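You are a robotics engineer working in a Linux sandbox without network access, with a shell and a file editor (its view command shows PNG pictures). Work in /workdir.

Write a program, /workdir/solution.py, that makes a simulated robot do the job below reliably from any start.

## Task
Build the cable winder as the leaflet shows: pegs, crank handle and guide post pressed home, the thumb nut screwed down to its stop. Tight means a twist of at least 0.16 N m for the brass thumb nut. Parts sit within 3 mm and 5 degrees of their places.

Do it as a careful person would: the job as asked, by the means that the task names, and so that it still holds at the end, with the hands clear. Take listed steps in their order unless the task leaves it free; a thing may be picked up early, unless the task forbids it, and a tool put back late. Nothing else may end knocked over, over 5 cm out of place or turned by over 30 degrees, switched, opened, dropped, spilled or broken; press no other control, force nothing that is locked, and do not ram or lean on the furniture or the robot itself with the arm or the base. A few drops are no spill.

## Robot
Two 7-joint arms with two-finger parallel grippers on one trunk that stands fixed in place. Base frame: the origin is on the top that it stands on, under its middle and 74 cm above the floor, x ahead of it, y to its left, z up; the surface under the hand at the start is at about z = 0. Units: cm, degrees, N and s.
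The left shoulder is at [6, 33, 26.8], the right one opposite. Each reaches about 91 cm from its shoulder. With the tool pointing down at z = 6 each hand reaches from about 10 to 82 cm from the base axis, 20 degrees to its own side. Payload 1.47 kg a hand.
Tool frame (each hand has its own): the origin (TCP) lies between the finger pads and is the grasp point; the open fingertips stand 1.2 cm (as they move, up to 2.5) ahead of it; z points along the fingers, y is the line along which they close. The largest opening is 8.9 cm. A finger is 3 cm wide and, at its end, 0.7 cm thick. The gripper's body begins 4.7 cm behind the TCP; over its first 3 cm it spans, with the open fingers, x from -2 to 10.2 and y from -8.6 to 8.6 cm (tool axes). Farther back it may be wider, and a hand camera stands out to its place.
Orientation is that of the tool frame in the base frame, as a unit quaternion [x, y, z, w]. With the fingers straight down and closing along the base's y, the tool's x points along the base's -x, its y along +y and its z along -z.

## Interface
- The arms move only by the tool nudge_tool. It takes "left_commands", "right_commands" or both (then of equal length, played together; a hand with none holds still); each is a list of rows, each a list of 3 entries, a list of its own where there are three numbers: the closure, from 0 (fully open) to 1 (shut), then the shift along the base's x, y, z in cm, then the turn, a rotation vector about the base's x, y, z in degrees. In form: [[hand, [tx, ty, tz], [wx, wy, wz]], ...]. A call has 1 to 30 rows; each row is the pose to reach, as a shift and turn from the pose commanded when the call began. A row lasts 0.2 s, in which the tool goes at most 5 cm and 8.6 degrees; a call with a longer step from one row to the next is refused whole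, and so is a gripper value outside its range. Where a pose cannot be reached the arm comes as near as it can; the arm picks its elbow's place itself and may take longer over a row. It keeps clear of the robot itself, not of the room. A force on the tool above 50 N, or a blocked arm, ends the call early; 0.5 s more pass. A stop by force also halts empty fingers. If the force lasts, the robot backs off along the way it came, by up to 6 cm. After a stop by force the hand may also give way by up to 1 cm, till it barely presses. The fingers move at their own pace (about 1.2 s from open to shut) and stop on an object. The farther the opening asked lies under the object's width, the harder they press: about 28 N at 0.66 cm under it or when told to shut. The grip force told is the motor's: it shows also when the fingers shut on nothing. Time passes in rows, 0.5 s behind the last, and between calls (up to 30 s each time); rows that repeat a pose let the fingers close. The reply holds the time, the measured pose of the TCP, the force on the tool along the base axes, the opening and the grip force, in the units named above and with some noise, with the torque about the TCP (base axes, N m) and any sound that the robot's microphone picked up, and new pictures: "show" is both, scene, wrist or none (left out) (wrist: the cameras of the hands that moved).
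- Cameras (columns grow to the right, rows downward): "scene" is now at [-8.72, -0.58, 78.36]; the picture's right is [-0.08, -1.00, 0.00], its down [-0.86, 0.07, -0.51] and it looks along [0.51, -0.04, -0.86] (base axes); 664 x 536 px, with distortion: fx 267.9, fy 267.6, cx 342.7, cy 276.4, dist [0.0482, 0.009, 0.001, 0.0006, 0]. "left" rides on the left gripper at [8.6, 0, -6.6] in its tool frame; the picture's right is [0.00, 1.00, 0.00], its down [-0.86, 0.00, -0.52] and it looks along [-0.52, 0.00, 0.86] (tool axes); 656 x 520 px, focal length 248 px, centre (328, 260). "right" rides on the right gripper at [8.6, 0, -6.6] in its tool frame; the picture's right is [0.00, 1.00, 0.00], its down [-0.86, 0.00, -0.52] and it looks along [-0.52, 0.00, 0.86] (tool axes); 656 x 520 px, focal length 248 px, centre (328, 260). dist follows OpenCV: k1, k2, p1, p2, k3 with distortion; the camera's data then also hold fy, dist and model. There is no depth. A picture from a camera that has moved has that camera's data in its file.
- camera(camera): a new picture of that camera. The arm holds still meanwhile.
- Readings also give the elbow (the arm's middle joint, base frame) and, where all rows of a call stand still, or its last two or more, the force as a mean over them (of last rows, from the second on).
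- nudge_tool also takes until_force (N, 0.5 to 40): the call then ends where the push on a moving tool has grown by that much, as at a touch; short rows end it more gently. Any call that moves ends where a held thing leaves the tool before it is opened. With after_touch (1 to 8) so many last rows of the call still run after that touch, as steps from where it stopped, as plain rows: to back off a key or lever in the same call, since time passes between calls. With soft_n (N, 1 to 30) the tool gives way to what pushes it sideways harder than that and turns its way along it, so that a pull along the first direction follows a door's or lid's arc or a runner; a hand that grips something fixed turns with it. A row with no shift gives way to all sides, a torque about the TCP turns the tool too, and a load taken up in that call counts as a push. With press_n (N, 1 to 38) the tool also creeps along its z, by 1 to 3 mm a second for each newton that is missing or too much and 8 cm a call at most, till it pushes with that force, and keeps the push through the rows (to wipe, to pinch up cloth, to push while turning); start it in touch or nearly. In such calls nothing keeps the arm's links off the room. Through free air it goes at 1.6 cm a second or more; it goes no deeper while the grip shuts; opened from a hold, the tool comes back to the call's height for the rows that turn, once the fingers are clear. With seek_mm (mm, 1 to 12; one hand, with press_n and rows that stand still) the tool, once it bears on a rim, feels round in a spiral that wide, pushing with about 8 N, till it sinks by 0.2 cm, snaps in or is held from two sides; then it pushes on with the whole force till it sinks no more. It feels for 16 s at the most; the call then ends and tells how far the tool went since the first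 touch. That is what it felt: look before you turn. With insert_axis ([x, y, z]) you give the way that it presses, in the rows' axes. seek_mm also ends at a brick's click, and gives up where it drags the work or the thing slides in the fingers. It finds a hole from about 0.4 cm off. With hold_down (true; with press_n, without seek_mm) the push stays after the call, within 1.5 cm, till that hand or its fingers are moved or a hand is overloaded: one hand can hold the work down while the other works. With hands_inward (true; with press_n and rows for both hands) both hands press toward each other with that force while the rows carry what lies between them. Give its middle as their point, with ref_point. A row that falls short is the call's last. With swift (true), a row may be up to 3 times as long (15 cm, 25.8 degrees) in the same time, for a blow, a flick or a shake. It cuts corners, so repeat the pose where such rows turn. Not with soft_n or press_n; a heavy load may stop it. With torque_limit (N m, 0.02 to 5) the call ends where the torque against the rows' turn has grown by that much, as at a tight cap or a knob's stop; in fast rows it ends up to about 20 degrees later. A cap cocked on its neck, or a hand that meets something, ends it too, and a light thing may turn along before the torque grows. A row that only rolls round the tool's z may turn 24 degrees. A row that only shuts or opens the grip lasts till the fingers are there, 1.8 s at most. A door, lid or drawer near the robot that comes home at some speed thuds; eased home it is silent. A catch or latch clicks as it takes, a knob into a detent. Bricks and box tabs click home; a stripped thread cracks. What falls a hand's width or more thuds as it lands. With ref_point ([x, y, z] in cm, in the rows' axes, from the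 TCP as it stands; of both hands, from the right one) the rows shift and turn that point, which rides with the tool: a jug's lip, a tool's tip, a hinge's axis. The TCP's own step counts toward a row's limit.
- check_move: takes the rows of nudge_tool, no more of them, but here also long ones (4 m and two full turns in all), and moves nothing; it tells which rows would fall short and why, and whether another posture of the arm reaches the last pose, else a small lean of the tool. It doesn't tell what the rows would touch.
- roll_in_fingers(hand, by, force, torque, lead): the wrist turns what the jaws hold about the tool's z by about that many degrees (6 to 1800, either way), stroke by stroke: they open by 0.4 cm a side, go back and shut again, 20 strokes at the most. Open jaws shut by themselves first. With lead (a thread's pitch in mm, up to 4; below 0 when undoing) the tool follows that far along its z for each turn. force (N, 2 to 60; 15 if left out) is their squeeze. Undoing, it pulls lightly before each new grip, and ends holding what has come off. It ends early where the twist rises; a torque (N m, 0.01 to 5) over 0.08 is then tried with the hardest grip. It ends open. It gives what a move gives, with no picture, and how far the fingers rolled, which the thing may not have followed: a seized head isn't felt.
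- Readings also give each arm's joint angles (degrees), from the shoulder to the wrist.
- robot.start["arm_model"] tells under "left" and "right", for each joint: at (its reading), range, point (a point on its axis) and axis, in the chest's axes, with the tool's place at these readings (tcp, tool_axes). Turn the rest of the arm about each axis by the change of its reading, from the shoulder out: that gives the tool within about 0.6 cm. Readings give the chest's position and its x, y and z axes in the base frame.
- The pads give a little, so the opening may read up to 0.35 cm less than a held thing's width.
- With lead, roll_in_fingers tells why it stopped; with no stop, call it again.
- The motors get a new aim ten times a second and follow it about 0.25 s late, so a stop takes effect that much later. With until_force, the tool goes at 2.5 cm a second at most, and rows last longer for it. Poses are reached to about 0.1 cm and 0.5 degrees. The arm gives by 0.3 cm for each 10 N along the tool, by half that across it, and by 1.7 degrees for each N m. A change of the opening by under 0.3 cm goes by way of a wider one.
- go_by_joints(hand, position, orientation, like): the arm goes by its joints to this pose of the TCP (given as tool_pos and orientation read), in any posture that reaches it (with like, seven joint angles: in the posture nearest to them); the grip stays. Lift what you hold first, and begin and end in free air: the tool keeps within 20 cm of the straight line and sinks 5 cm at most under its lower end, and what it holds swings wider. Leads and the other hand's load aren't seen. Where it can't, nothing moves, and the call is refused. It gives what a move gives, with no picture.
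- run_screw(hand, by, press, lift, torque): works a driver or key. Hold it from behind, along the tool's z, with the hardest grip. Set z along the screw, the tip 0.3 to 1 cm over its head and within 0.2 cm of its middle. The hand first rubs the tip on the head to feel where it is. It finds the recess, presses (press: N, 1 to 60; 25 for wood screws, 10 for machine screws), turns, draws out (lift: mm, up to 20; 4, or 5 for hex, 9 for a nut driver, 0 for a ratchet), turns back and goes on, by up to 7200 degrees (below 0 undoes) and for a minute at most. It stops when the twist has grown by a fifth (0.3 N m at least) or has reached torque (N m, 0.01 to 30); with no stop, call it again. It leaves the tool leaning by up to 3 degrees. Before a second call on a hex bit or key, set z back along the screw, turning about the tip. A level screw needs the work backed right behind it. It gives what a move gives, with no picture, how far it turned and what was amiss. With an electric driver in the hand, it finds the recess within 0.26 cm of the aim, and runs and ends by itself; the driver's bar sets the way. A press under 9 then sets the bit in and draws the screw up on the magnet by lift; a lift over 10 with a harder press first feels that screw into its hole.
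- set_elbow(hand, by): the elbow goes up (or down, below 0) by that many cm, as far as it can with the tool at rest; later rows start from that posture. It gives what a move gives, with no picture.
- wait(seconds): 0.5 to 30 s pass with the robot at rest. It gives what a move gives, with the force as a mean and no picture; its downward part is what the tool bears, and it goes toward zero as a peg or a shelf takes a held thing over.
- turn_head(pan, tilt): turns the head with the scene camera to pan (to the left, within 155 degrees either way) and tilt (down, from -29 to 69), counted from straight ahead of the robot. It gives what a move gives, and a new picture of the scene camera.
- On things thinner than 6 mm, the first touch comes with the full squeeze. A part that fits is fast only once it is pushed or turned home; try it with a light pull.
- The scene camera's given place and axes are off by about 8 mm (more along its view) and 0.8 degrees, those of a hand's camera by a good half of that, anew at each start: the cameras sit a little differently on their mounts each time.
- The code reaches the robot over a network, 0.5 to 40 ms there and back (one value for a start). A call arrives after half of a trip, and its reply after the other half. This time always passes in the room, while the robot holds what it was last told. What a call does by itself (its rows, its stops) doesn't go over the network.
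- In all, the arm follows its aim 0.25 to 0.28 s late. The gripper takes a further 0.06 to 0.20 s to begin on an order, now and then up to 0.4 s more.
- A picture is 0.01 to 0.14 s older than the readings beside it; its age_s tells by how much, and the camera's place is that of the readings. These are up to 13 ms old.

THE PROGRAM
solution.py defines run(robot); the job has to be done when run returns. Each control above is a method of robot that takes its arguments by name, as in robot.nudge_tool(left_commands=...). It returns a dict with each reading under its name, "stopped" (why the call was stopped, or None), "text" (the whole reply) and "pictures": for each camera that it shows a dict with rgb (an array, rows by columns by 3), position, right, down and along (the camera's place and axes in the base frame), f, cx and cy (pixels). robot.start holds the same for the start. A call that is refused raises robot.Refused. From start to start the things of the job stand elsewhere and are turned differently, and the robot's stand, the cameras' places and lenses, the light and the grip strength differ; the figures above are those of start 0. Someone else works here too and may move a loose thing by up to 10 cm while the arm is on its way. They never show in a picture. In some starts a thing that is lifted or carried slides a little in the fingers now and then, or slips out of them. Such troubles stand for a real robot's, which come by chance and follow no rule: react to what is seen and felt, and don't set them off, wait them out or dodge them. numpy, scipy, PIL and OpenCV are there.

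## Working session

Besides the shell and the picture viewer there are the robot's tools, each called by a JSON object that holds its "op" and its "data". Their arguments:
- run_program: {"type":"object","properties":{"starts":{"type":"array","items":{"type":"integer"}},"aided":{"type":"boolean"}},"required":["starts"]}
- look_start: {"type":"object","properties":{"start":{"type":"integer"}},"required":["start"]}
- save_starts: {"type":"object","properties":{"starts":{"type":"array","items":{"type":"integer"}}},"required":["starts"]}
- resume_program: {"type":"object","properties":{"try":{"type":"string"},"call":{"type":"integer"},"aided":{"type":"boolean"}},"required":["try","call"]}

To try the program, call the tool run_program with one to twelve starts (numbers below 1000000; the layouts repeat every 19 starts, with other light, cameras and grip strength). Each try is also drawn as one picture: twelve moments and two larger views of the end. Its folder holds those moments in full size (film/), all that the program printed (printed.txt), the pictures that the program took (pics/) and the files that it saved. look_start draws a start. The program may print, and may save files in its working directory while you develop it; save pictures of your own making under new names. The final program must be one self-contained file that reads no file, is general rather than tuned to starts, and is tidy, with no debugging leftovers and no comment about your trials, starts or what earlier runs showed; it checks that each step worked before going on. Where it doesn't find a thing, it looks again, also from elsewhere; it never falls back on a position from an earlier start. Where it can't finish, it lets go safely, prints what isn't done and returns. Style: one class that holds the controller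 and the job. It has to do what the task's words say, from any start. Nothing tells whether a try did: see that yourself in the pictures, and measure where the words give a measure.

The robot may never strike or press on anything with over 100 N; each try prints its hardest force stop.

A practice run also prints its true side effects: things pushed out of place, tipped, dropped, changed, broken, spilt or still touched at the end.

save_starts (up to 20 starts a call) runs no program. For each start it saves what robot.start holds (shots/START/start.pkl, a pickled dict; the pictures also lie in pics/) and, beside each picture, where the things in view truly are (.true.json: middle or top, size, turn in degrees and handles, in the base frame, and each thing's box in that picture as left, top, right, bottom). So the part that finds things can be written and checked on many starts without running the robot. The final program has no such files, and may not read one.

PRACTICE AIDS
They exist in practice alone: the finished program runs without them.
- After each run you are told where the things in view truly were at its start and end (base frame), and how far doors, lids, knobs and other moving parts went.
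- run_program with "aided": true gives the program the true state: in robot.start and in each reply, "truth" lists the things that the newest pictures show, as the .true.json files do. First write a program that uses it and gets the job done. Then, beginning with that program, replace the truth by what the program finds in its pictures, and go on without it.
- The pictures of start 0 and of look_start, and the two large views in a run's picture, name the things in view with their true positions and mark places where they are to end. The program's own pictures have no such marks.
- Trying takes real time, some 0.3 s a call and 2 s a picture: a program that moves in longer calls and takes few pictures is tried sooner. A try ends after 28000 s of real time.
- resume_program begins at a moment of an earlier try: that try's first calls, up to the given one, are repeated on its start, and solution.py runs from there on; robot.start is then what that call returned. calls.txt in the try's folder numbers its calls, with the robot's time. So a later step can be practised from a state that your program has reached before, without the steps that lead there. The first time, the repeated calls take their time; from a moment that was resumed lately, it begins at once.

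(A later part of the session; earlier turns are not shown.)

{"op": "run_program", "data": {"starts": [0]}}

```text
start 0: the program ran to its end; ended at 31 s after 20 calls; force stops 0; side effects: none; picture: runs/002_start0/film.png
truly, at the start (base frame, cm): winder foot middle [32.9, -4.5, 5.8], turned -105.0 degrees; orange bearing ring middle [21.5, 5.0, 0.6], turned -130.0 degrees; blue disc middle [18.6, 13.9, 1.6], turned 94.0 degrees; yellow disc middle [33.5, 13.2, 1.3], turned -67.0 degrees; winding peg middle [15.9, -20.3, 2.7], turned 177.0 degrees; winding peg middle [39.0, -16.5, 2.7], turned 4.0 degrees; winding peg middle [21.9, -21.5, 2.7], turned -85.0 degrees; winding peg middle [19.5, -30.3, 2.7], turned 29.0 degrees; brass thumb nut middle [28.7, 25.9, 0.7], turned 137.0 degrees; red crank handle middle [39.2, -31.5, 2.7], turned 130.0 degrees; black guide post middle [14.7, -5.5, 3.6], turned 97.0 degrees; peg block middle [31.5, -24.5, 0.9], turned -90.0 degrees; cable winder leaflet middle [61.3, -5.7, 13.3], turned -89.0 degrees; black fuse cap middle [41.5, 28.5, 1.3], turned 90.0 degrees; ceramic fuse middle [42.8, 35.5, 2.0], turned 90.0 degrees; light switch rocker middle [73.5, -47.0, 45.3], turned to 7.0 degrees (shut -7.0, open 7.0)
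truly, at the end (base frame, cm): winder foot middle [32.9, -4.5, 5.8], turned -105.0 degrees; orange bearing ring middle [21.5, 5.0, 0.6], turned -130.0 degrees; blue disc middle [18.6, 13.9, 1.6], turned 94.0 degrees; yellow disc middle [33.5, 13.2, 1.3], turned -67.0 degrees; winding peg middle [15.9, -20.3, 2.7], turned 177.0 degrees; winding peg middle [39.0, -16.5, 2.7], turned 4.0 degrees; winding peg middle [21.9, -21.5, 2.7], turned -85.0 degrees; winding peg middle [19.5, -30.3, 2.7], turned 29.0 degrees; brass thumb nut middle [28.7, 25.9, 0.7], turned 137.0 degrees; red crank handle middle [39.2, -31.5, 2.7], turned 130.0 degrees; black guide post middle [14.7, -5.5, 3.6], turned 97.0 degrees; peg block middle [31.5, -24.5, 0.9], turned -90.0 degrees; black fuse cap middle [41.5, 28.5, 1.3], turned 90.0 degrees; cable winder leaflet middle [61.3, -5.7, 13.3], turned -89.0 degrees; ceramic fuse middle [42.8, 35.5, 2.0], turned 90.0 degrees; green blanking plug middle [39.8, 42.0, 2.4], turned 90.0 degrees
truly, parts that move: light switch rocker turns from -7 (shut) to 7 (open) degrees: 7 at the start, 7 to 7 on the way, 7 at the end
0.02, 0.01]
left_grip_width: 8.88
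left_grip_force: 0.0
left_joint angles: [43.1, -50.4, -20.6, 133.3, -15.8, 95.0, -151.8]
left_elbow: [-7.04, 47.42, 49.64]
right_tool_pos: [42.06, 8.16, 15.17]
right_orientation: [-0.003, 0.924, 0.001, 0.383]
right_wrist_force: [0.1, -0.8, 0.4]
right_wrist_torque: [-0.01, -0.04, 0.0]
right_grip_width: 8.9
right_grip_force: 0.1
right_joint angles: [79.3, 12.0, -21.9, 126.0, -66.8, 35.9, -67.5]
right_elbow: [9.89, -22.88, 54.58]
right joints allow a turn about the tool's z of: [240.0, -110.0]
chest position: [-0.0, -0.01, 26.81]
chest axes: [[1.0, 0.0, 0.0], [0.0, 1.0, 0.0], [0.0, 0.0, 1.0]]
head pan, tilt: [-4.6, 59.1]
right [ 35 -10  25] [34.93, -10.26, 25.01] None [75.9, -25.1, -32.9, 133.6, -14.3, 68.2, -129.2]
right [38 -8 14] [38.0, -8.04, 13.79] None [78.4, -5.8, -40.2, 137.7, -5.0, 47.3, -138.2]
right [38 -8 25] [38.01, -8.01, 25.03] None [79.3, -17.0, -37.5, 127.0, -11.3, 66.7, -132.1]
right [ 22 -21  25] [21.79, -20.96, 25.05] None [66.9, -64.3, -19.4, 155.8, -17.5, 87.1, -121.1]
right [ 22 -21  10] [22.28, -20.88, 10.1] None [60.7, -54.5, -31.8, 176.2, -30.2, 58.1, -121.6]
right [ 22 -21  25] [22.03, -20.79, 24.95] None [66.9, -63.5, -19.4, 155.7, -17.7, 86.5, -121.2]
right [ 35 -25  25] [35.14, -25.13, 24.93] None [67.5, -47.6, -40.2, 142.4, -29.1, 79.2, -135.9]
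left [37 13 25] [36.87, 12.98, 24.91] None [52.6, -21.5, -17.4, 133.8, -6.9, 67.0, -140.9]
left [37 13  8] [36.93, 12.97, 8.08] None [52.8, -4.1, -20.1, 148.8, -2.5, 35.1, -145.6]
left [22 13  9] [22.0, 12.88, 9.15] None [57.2, -30.2, -6.7, 169.4, -5.6, 40.6, -124.2]
left [22 13 25] [21.85, 12.87, 25.09] None [59.5, -45.8, -6.3, 150.4, -4.3, 75.0, -123.7]
clock: 30.6
left_tool_pos: [21.85, 12.87, 25.09]
left_orientation: [-0.001, 1.0, -0.003, -0.001]
left_wrist_force: [-0.4, 0.0, 0.3]
left_wrist_torque: [0.02, 0.05, 0.03]
left_grip_width: 8.88
left_grip_force: 0.0
left_joint angles: [59.5, -45.8, -6.3, 150.4, -4.3, 75.0, -123.7]
left_elbow: [-2.17, 48.22, 50.88]
right_tool_pos: [35.1, -25.11, 24.92]
right_orientation: [0.003, 1.0, -0.002, 0.0]
right_wrist_force: [0.4, 0.8, -0.1]
right_wrist_torque: [-0.03, -0.02, 0.03]
right_grip_width: 8.9
right_grip_force: 0.0
right_joint angles: [67.4, -47.7, -40.1, 142.5, -29.2, 79.1, -135.8]
right_elbow: [1.71, -51.59, 49.53]
left joints allow a turn about the tool's z of: [130.0, -360.0]
chest position: [-0.0, -0.01, 26.81]
chest axes: [[1.0, 0.0, 0.0], [0.0, 1.0, 0.0], [0.0, 0.0, 1.0]]
head pan, tilt: [-4.6, 59.1]
```

```bash
cd /workdir; ls -R runs/002_start0 | head -70; head -30 runs/002_start0/printed.txt; cat runs/002_start0/calls.txt
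```

```text
runs/002_start0:
calls.txt
film
film.png
pics
printed.txt
solution.py

runs/002_start0/film:
00_0s.png
01_5s.png
02_5s.png
03_12s.png
04_17s.png
05_17s.png
06_23s.png
07_23s.png
08_29s.png
09_31s.png
10_31s.png
11_31s.png

runs/002_start0/pics:
000_left.json
000_left.png
000_right.json
000_right.png
000_scene.json
000_scene.png
002_right.json
002_right.png
003_right.json
003_right.png
005_right.json
005_right.png
006_right.json
006_right.png
007_right.json
007_right.png
008_right.json
008_right.png
009_right.json
009_right.png
011_right.json
011_right.png
013_right.json
013_right.png
017_right.json
017_right.png
022_left.json
022_left.png
023_left.json
023_left.png
025_left.json
025_left.png
025_scene.json
025_scene.png
/workdir/runs/002_start0 ['.link', 'solution.py', 'printed.txt', 'pics'] 3.13.15 (main, Aug  5 2026, 12:25:43) [GCC 15.3.0]
left [30 30 35] [30.27, 30.05, 35.02] None [43.1, -50.4, -20.6, 133.3, -15.8, 95.0, -151.8]
right [ 47 -19  22] [46.94, -19.15, 22.16] None [59.5, -31.2, -38.3, 154.2, -85.1, 31.4, -91.7]
right [ 42 -19  15] [42.0, -19.01, 14.9] None [58.0, -27.8, -37.3, 162.8, -103.3, 29.0, -70.0]
right [ 47 -10  22] [47.01, -9.96, 21.88] None [67.8, -17.2, -32.1, 145.1, -77.5, 33.0, -83.4]
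right [ 42 -10  15] [42.08, -9.98, 15.18] None [67.0, -14.2, -27.8, 153.2, -91.5, 32.4, -62.5]
right [47 -1 22] [46.95, -0.89, 21.85] None [70.7, -3.8, -24.7, 133.6, -67.7, 34.8, -81.2]
right [42 -1 15] [41.94, -0.91, 14.98] None [71.6, -0.6, -21.0, 140.6, -78.9, 34.1, -62.7]
right [47  8 22] [47.02, 7.92, 21.95] None [76.6, 9.2, -23.9, 119.4, -57.5, 37.8, -83.3]
right [42  8 15] [42.06, 8.16, 15.17] None [79.3, 12.0, -21.9, 126.0, -66.8, 35.9, -67.5]
clock: 12.8
left_tool_pos: [30.26, 30.06, 35.01]
left_orientation: [-0.001, 1.0, 0.0, 0.0]
left_wrist_force: [-0.2, 0.5, -0.3]
left_wrist_torque: [0.01, 0.02, 0.01]
left_grip_width: 8.88
left_grip_force: 0.0
left_joint angles: [43.1, -50.4, -20.6, 133.3, -15.8, 95.0, -151.8]
left_elbow: [-7.04, 47.42, 49.64]
right_tool_pos: [42.06, 8.16, 15.17]
right_orientation: [-0.003, 0.924, 0.001, 0.383]
right_wrist_force: [0.1, -0.8, 0.4]
right_wrist_torque: [-0.01, -0.04, 0.0]
right_grip_width: 8.9
right_grip_force: 0.1
right_joint angles: [79.3, 12.0, -21.9, 126.0, -66.8, 35.9, -67.5]
right_elbow: [9.89, -22.88, 54.58]
right joints allow a turn about the tool's z of: [240.0, -110.0]
chest position: [-0.0, -0.01, 26.81]
chest axes: [[1.0, 0.0, 0.0], [0.0, 1.0, 0.0], [0.0, 0.0, 1.0]]
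1 2.3 s nudge_tool
2 4.1 s nudge_tool
3 5.4 s nudge_tool
4 6.7 s nudge_tool
5 7.8 s nudge_tool
6 9.2 s nudge_tool
7 10.3 s nudge_tool
8 11.7 s nudge_tool
9 12.8 s nudge_tool
10 14.7 s nudge_tool
11 16.0 s nudge_tool
12 17.1 s nudge_tool
13 19.0 s nudge_tool
14 20.3 s nudge_tool
15 21.6 s nudge_tool
16 23.1 s nudge_tool
17 25.6 s nudge_tool
18 27.9 s nudge_tool
19 29.2 s nudge_tool
20 30.6 s nudge_tool
```

View /workdir/runs/002_start0/film.png

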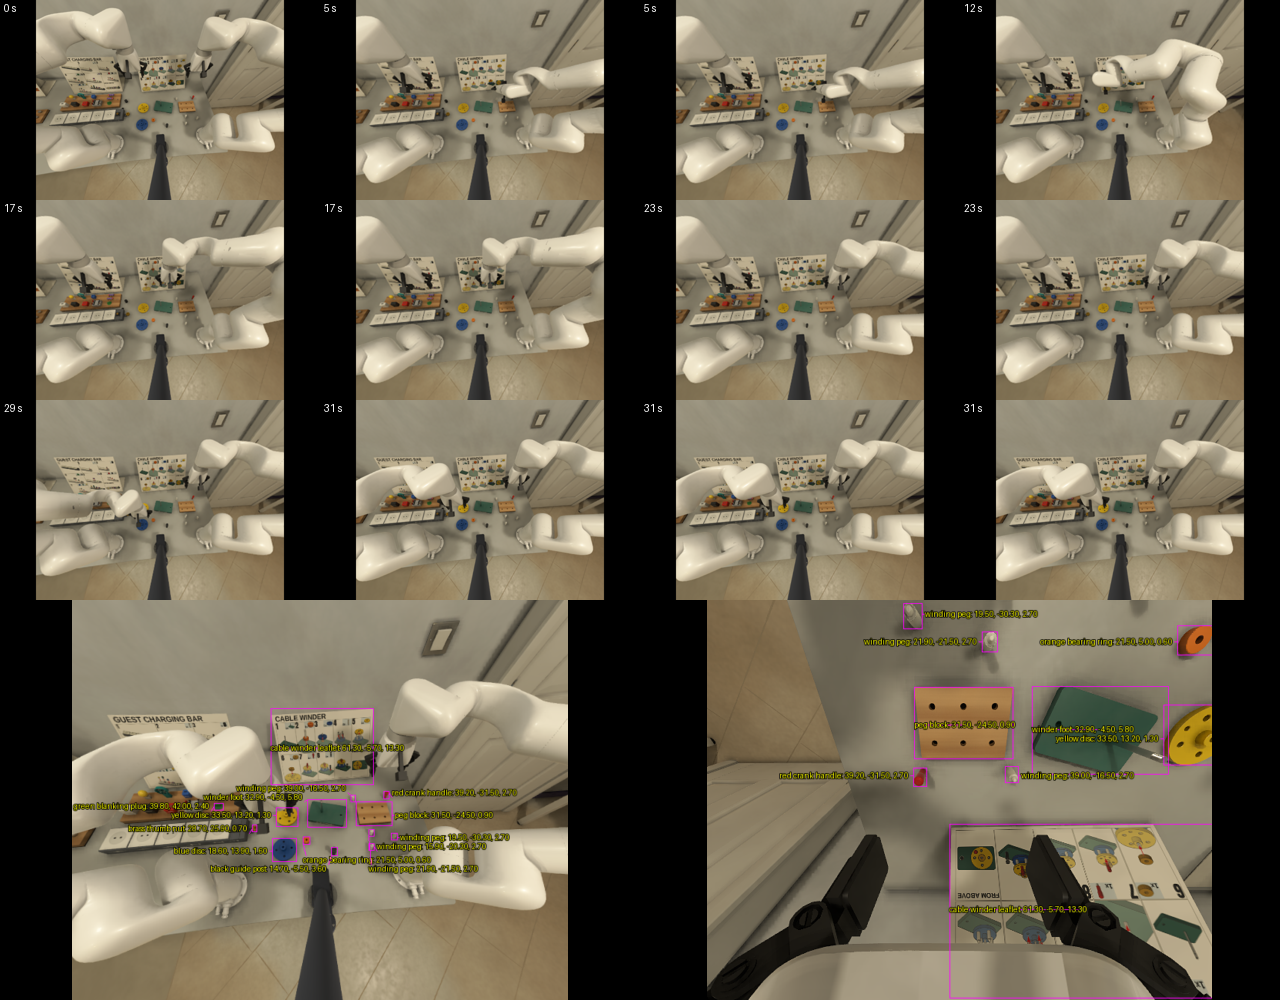

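```bash
cd /workdir; python3 -c "
from PIL import Image
fs=['003','005','007','009']
ims=[Image.open(f'runs/002_start0/pics/{f}_right.png').rotate(180) for f in fs]
W=Image.new('RGB',(656*2,520*2))
for i,im in enumerate(ims): W.paste(im,(656*(i%2),520*(i//2)))
W.save('v/a.png')
fs=['013_right','017_right','022_left','023_left']
ims=[Image.open(f'runs/002_start0/pics/{f}.png') for f in fs]
W=Image.new('RGB',(656*2,520*2))
for i,im in enumerate(ims): W.paste(im,(656*(i%2),520*(i//2)))
W.save('v/b.png')
"
```

```text
(no output)
```

View /workdir/v/a.png

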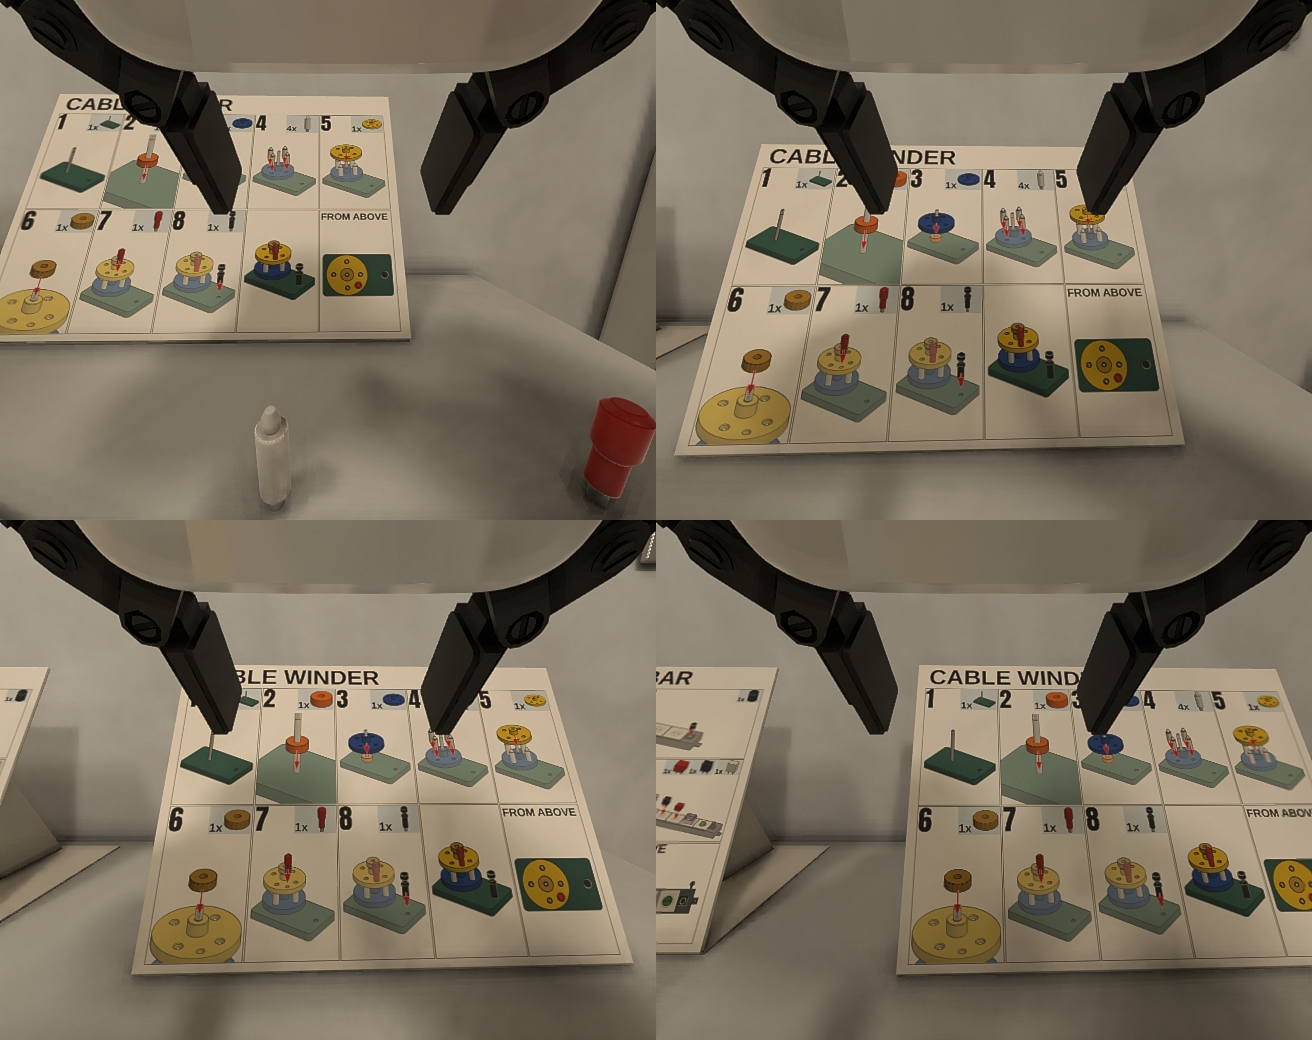

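View /workdir/v/b.png

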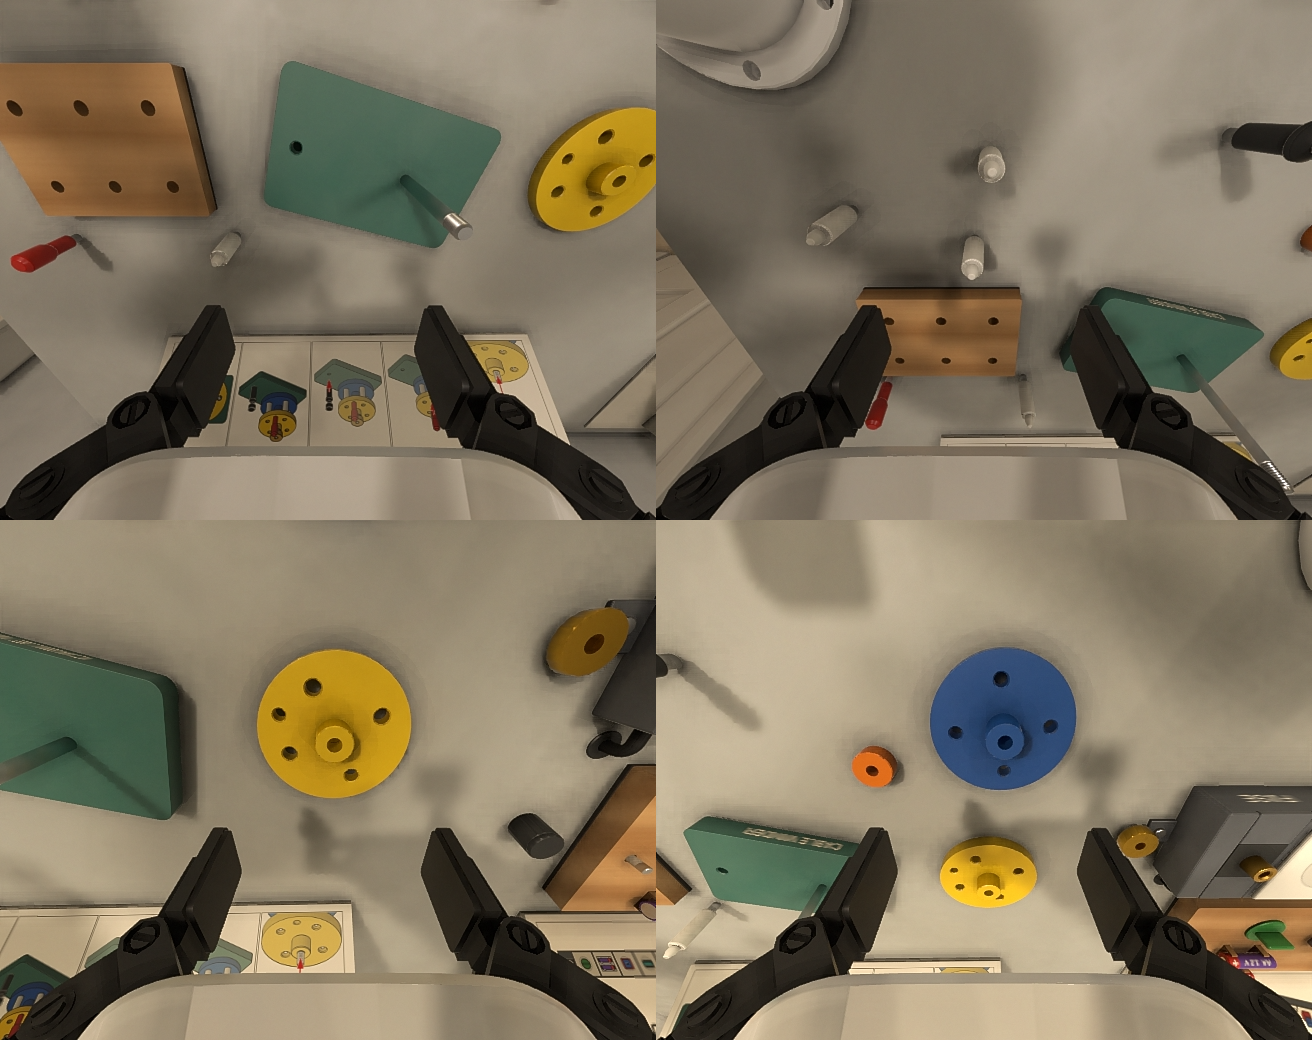

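```bash
cd /workdir; python3 -c "
from PIL import Image
im=Image.open('runs/002_start0/pics/005_right.png').rotate(180).crop((20,140,530,460)).resize((510*4,320*4),Image.LANCZOS); im.save('v/a.png')
a=Image.open('runs/002_start0/pics/003_right.png').rotate(180).crop((220,380,656,520)).resize((436*4,140*4),Image.LANCZOS)
b=Image.open('runs/002_start0/pics/013_right.png').crop((0,200,260,290)).resize((260*6,90*6),Image.LANCZOS)
W=Image.new('RGB',(1750,1100)); W.paste(a,(0,0)); W.paste(b,(0,560)); W.save('v/b.png')
"
```

```text
(no output)
```

View /workdir/v/a.png

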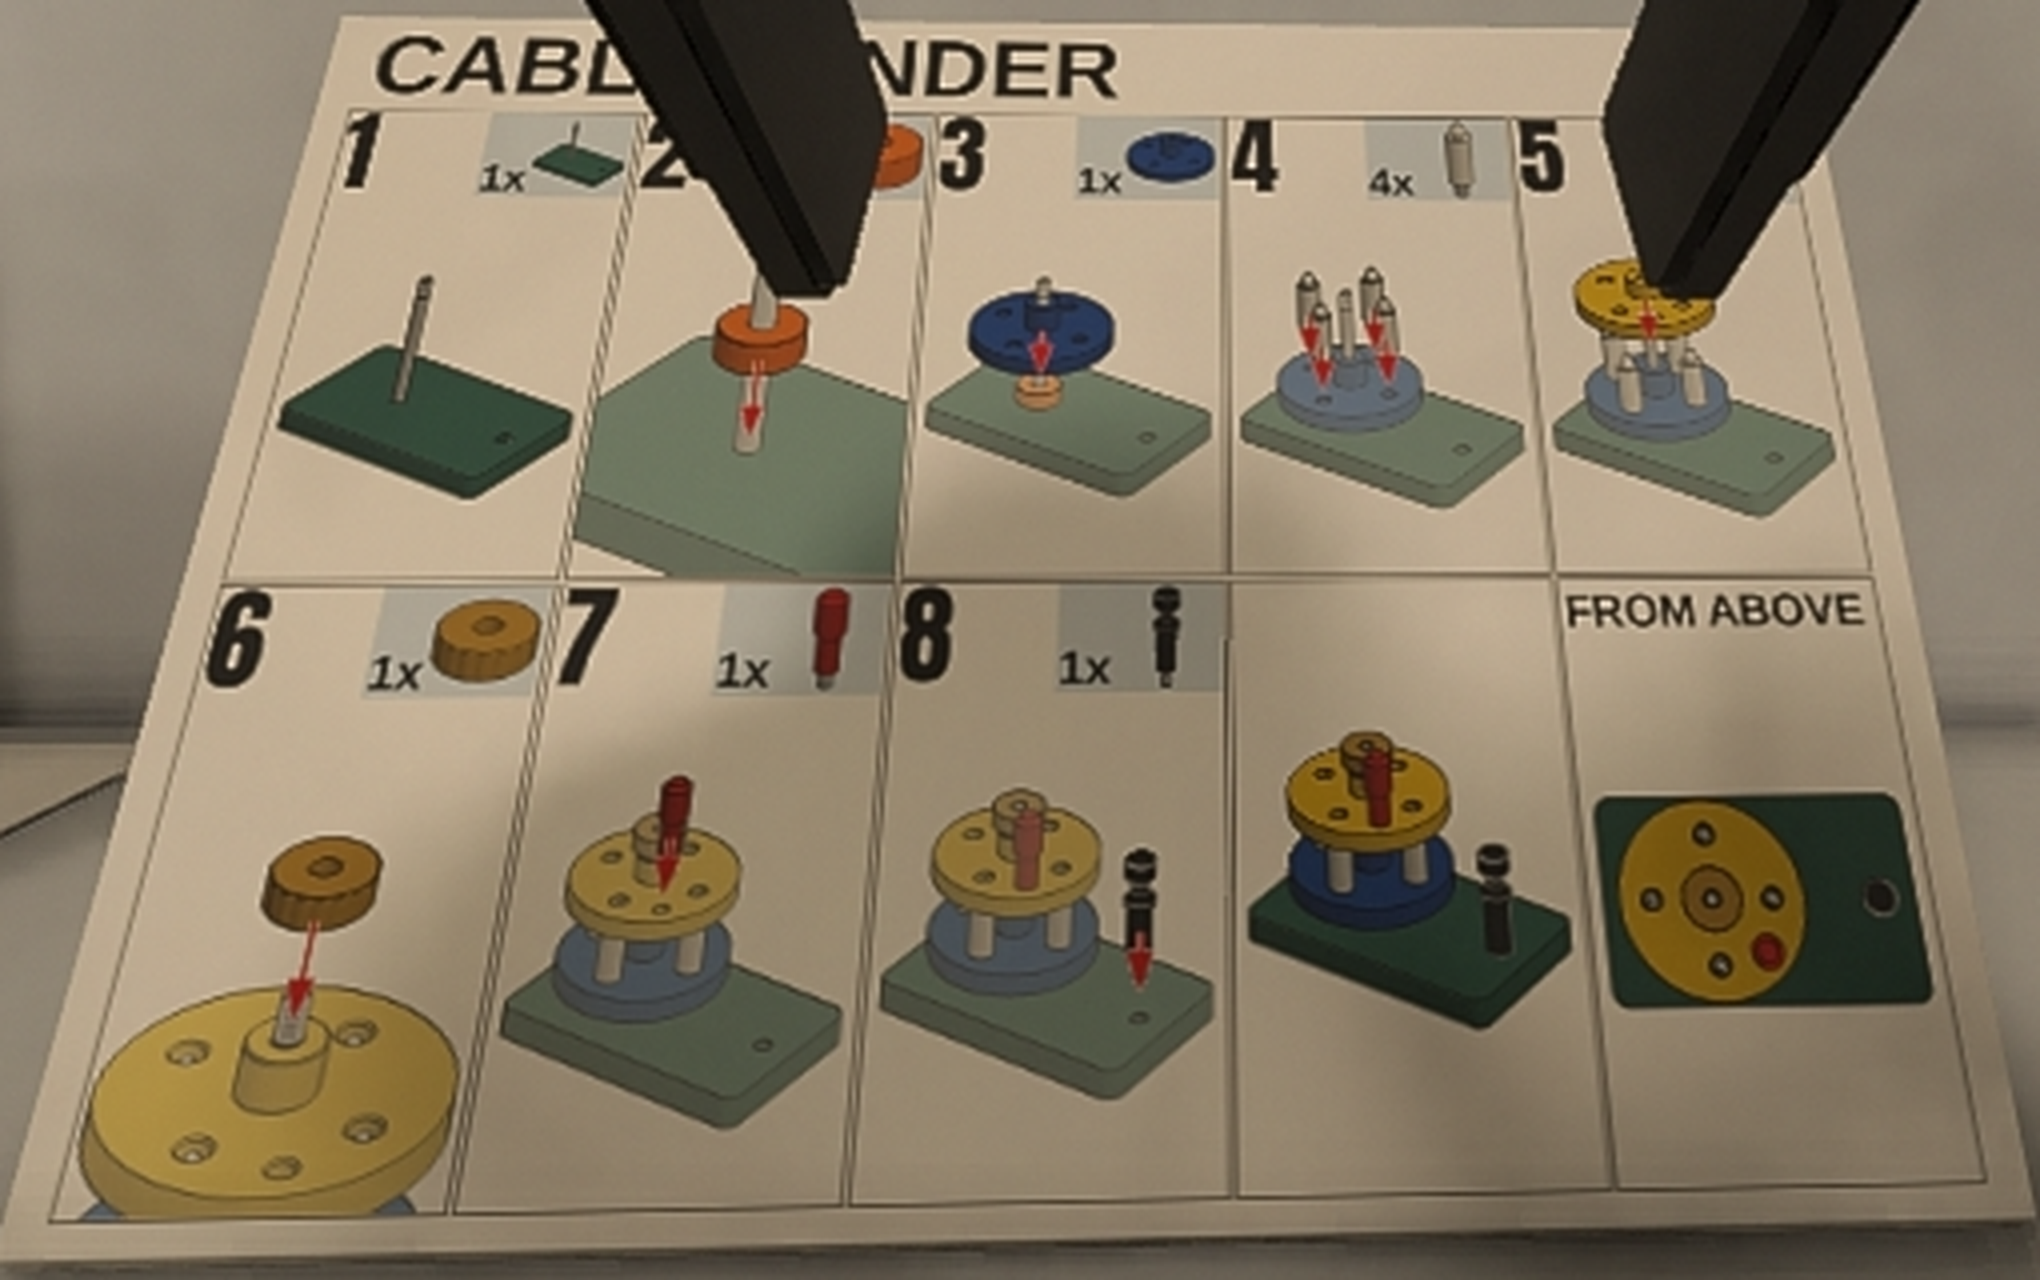

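View /workdir/v/b.png

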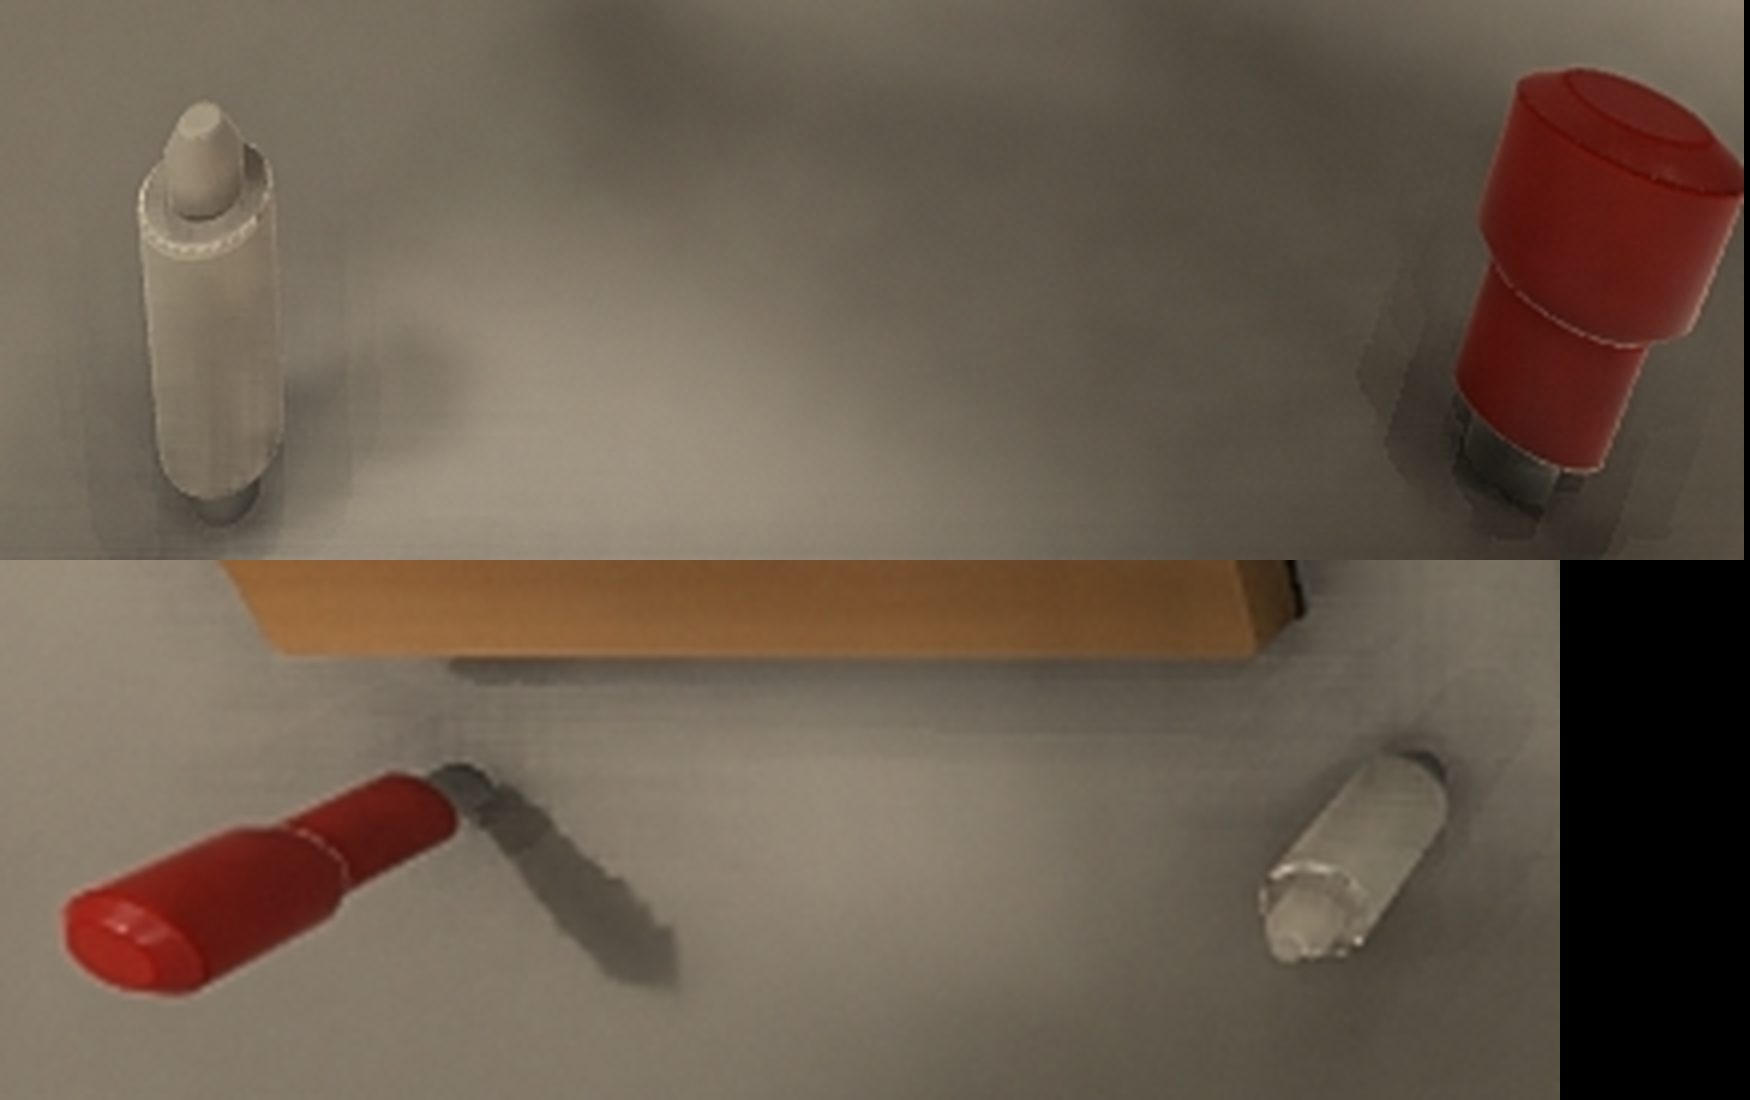

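```bash
cd /workdir; cat > cams.py <<'E'
import pickle, numpy as np
from scipy.spatial.transform import Rotation as Rot
from PIL import Image
ims=[]
for s in range(19):
    d=pickle.load(open(f'shots/{s}/start.pkl','rb'))
    for h in ('left','right'):
        p=d['pictures'][h]; R=Rot.from_quat(d[h+'_orientation']).as_matrix()
        print(s,h[0],p['rgb'].shape,p['f'],p['cx'],p['cy'],p.get('dist'),np.round(R.T@(p['position']-d[h+'_tool_pos']),2),np.round(R.T@p['along'],3),d[h+'_orientation'],d[h+'_grip_width'])
    p=d['pictures']['scene']; print('    scene',p['rgb'].shape,p['f'],p['cx'],p['cy'],p.get('dist'))
    ims.append(Image.fromarray(d['pictures']['right']['rgb']))
W=Image.new('RGB',(656*3,520*2))
for i,k in enumerate((1,3,5,7,9,17)): W.paste(ims[k],(656*(i%3),520*(i//3)))
W.save('v/a.png')
E
python3 cams.py
```

```text
0 l (520, 656, 3) 248.4 328.0 260.0 None [ 8.62  0.06 -6.53] [-0.517 -0.001  0.856] [-0.001, 1.0, 0.0, 0.0] 8.88
0 r (520, 656, 3) 248.4 328.0 260.0 None [ 8.64  0.11 -6.66] [-0.518 -0.     0.856] [0.0, 1.0, 0.0, 0.0] 8.9
    scene (536, 664, 3) 267.9 342.7 276.4 [0.0482 0.009  0.001  0.0006 0.    ]
1 l (520, 656, 3) 248.4 328.0 260.0 None [ 8.61  0.06 -6.56] [-0.515  0.     0.857] [0.0, 1.0, -0.001, 0.001] 8.86
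1 r (520, 656, 3) 248.4 328.0 260.0 None [ 8.62  0.11 -6.66] [-0.515  0.     0.857] [0.0, 1.0, 0.0, 0.0] 8.86
    scene (536, 664, 3) 248.1 342.7 276.4 [0.0482 0.009  0.001  0.0006 0.    ]
2 l (520, 656, 3) 248.4 328.0 260.0 None [ 8.67 -0.05 -6.53] [-0.517  0.001  0.856] [0.0, 1.0, 0.0, 0.0] 8.86
2 r (520, 656, 3) 248.4 328.0 260.0 None [ 8.66 -0.13 -6.64] [-0.517 -0.     0.856] [-0.001, 1.0, 0.0, 0.0] 8.89
    scene (536, 664, 3) 248.1 342.7 276.4 [0.0482 0.009  0.001  0.0006 0.    ]
3 l (520, 656, 3) 248.4 328.0 260.0 None [ 8.7   0.01 -6.56] [-0.517  0.     0.856] [0.0, 1.0, 0.0, 0.0] 8.89
3 r (520, 656, 3) 248.4 328.0 260.0 None [ 8.73  0.   -6.66] [-0.517  0.001  0.856] [0.0, 1.0, 0.0, 0.0] 8.9
    scene (536, 664, 3) 248.7 342.7 276.4 [0.0482 0.009  0.001  0.0006 0.    ]
4 l (520, 656, 3) 248.4 328.0 260.0 None [ 8.7   0.02 -6.54] [-0.517 -0.001  0.856] [0.0, 1.0, 0.0, 0.0] 8.88
4 r (520, 656, 3) 248.4 328.0 260.0 None [ 8.77  0.05 -6.68] [-0.516 -0.     0.856] [0.0, 1.0, 0.0, 0.0] 8.9
    scene (536, 664, 3) 274.0 342.7 276.4 [0.0482 0.009  0.001  0.0006 0.    ]
5 l (520, 656, 3) 248.4 328.0 260.0 None [ 8.58 -0.06 -6.5 ] [-0.518  0.001  0.856] [0.0, 1.0, 0.0, 0.0] 8.83
5 r (520, 656, 3) 248.4 328.0 260.0 None [ 8.51 -0.08 -6.66] [-0.517  0.001  0.856] [0.0, 1.0, 0.0, 0.0] 8.87
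    scene (536, 664, 3) 256.1 342.7 276.4 [0.0482 0.009  0.001  0.0006 0.    ]
6 l (520, 656, 3) 248.4 328.0 260.0 None [ 8.56 -0.01 -6.55] [-0.516  0.     0.856] [0.0, 1.0, 0.0, 0.0] 8.89
6 r (520, 656, 3) 248.4 328.0 260.0 None [ 8.54  0.01 -6.64] [-0.516  0.     0.856] [0.0, 1.0, 0.0, 0.0] 8.88
    scene (536, 664, 3) 256.1 342.7 276.4 [0.0482 0.009  0.001  0.0006 0.    ]
7 l (520, 656, 3) 248.4 328.0 260.0 None [ 8.6  -0.04 -6.55] [-0.517  0.001  0.856] [0.0, 1.0, 0.0, 0.0] 8.9
7 r (520, 656, 3) 248.4 328.0 260.0 None [ 8.52 -0.02 -6.66] [-0.517  0.001  0.856] [0.0, 1.0, 0.0, 0.0] 8.89
    scene (536, 664, 3) 340.5 342.7 276.4 [0.0482 0.009  0.001  0.0006 0.    ]
8 l (520, 656, 3) 248.4 328.0 260.0 None [ 8.64 -0.04 -6.54] [-0.517 -0.001  0.856] [0.0, 1.0, 0.0, 0.0] 8.87
8 r (520, 656, 3) 248.4 328.0 260.0 None [ 8.63 -0.09 -6.62] [-0.517 -0.001  0.856] [0.0, 1.0, 0.0, 0.0] 8.91
    scene (536, 664, 3) 254.5 342.7 276.4 [0.0482 0.009  0.001  0.0006 0.    ]
9 l (520, 656, 3) 248.4 328.0 260.0 None [ 8.62  0.03 -6.55] [-0.515 -0.     0.857] [0.0, 1.0, 0.0, 0.0] 8.9
9 r (520, 656, 3) 248.4 328.0 260.0 None [ 8.58  0.08 -6.66] [-0.516 -0.     0.857] [0.0, 1.0, 0.0, 0.0] 8.89
    scene (536, 664, 3) 331.5 342.7 276.4 [0.0482 0.009  0.001  0.0006 0.    ]
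10 l (520, 656, 3) 248.4 328.0 260.0 None [ 8.64 -0.08 -6.53] [-0.518  0.001  0.855] [0.0, 1.0, 0.0, 0.0] 8.86
10 r (520, 656, 3) 248.4 328.0 260.0 None [ 8.62 -0.13 -6.62] [-0.518  0.001  0.855] [0.0, 1.0, 0.0, 0.0] 8.86
    scene (536, 664, 3) 297.3 342.7 276.4 [0.0482 0.009  0.001  0.0006 0.    ]
11 l (520, 656, 3) 248.4 328.0 260.0 None [ 8.65  0.1  -6.53] [-0.516 -0.001  0.856] [-0.001, 1.0, 0.0, 0.0] 8.87
11 r (520, 656, 3) 248.4 328.0 260.0 None [ 8.72  0.09 -6.68] [-0.516 -0.001  0.856] [0.0, 1.0, 0.0, 0.0] 8.83
    scene (536, 664, 3) 340.4 342.7 276.4 [0.0482 0.009  0.001  0.0006 0.    ]
12 l (520, 656, 3) 248.4 328.0 260.0 None [ 8.64 -0.04 -6.57] [-0.517 -0.     0.856] [0.0, 1.0, 0.0, 0.0] 8.9
12 r (520, 656, 3) 248.4 328.0 260.0 None [ 8.6  -0.07 -6.63] [-0.517 -0.     0.856] [0.0, 1.0, 0.0, 0.0] 8.88
    scene (536, 664, 3) 255.4 342.7 276.4 [0.0482 0.009  0.001  0.0006 0.    ]
13 l (520, 656, 3) 248.4 328.0 260.0 None [ 8.56  0.06 -6.46] [-0.517 -0.002  0.856] [0.0, 1.0, 0.0, 0.0] 8.87
13 r (520, 656, 3) 248.4 328.0 260.0 None [ 8.61  0.08 -6.67] [-0.516 -0.003  0.856] [0.0, 1.0, 0.0, 0.001] 8.87
    scene (536, 664, 3) 266.3 342.7 276.4 [0.0482 0.009  0.001  0.0006 0.    ]
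14 l (520, 656, 3) 248.4 328.0 260.0 None [ 8.7   0.01 -6.54] [-0.518 -0.     0.855] [-0.001, 1.0, 0.0, 0.0] 8.89
14 r (520, 656, 3) 248.4 328.0 260.0 None [ 8.72 -0.02 -6.66] [-0.518  0.     0.856] [-0.001, 1.0, 0.001, 0.001] 8.89
    scene (536, 664, 3) 282.3 342.7 276.4 [0.0482 0.009  0.001  0.0006 0.    ]
15 l (520, 656, 3) 248.4 328.0 260.0 None [ 8.69  0.03 -6.54] [-0.518  0.001  0.855] [0.0, 1.0, 0.0, 0.0] 8.89
15 r (520, 656, 3) 248.4 328.0 260.0 None [ 8.77  0.04 -6.67] [-0.518  0.001  0.855] [0.0, 1.0, 0.0, 0.0] 8.89
    scene (536, 664, 3) 312.0 342.7 276.4 [0.0482 0.009  0.001  0.0006 0.    ]
16 l (520, 656, 3) 248.4 328.0 260.0 None [ 8.71  0.02 -6.55] [-0.517  0.001  0.856] [0.0, 1.0, 0.0, 0.0] 8.88
16 r (520, 656, 3) 248.4 328.0 260.0 None [ 8.77 -0.05 -6.64] [-0.518  0.001  0.856] [0.0, 1.0, 0.0, 0.0] 8.86
    scene (536, 664, 3) 255.0 342.7 276.4 [0.0482 0.009  0.001  0.0006 0.    ]
17 l (520, 656, 3) 248.4 328.0 260.0 None [ 8.67  0.02 -6.56] [-0.516  0.     0.856] [0.0, 1.0, 0.0, 0.0] 8.87
17 r (520, 656, 3) 248.4 328.0 260.0 None [ 8.75  0.03 -6.65] [-0.516  0.     0.857] [0.0, 1.0, 0.0, 0.0] 8.86
    scene (536, 664, 3) 243.0 342.7 276.4 [0.0482 0.009  0.001  0.0006 0.    ]
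18 l (520, 656, 3) 248.4 328.0 260.0 None [ 8.58 -0.08 -6.54] [-0.518 -0.     0.856] [0.0, 1.0, 0.0, 0.0] 8.88
18 r (520, 656, 3) 248.4 328.0 260.0 None [ 8.55 -0.08 -6.67] [-0.518 -0.     0.856] [0.0, 1.0, 0.0, 0.0] 8.89
    scene (536, 664, 3) 268.5 342.7 276.4 [0.0482 0.009  0.001  0.0006 0.    ]
```

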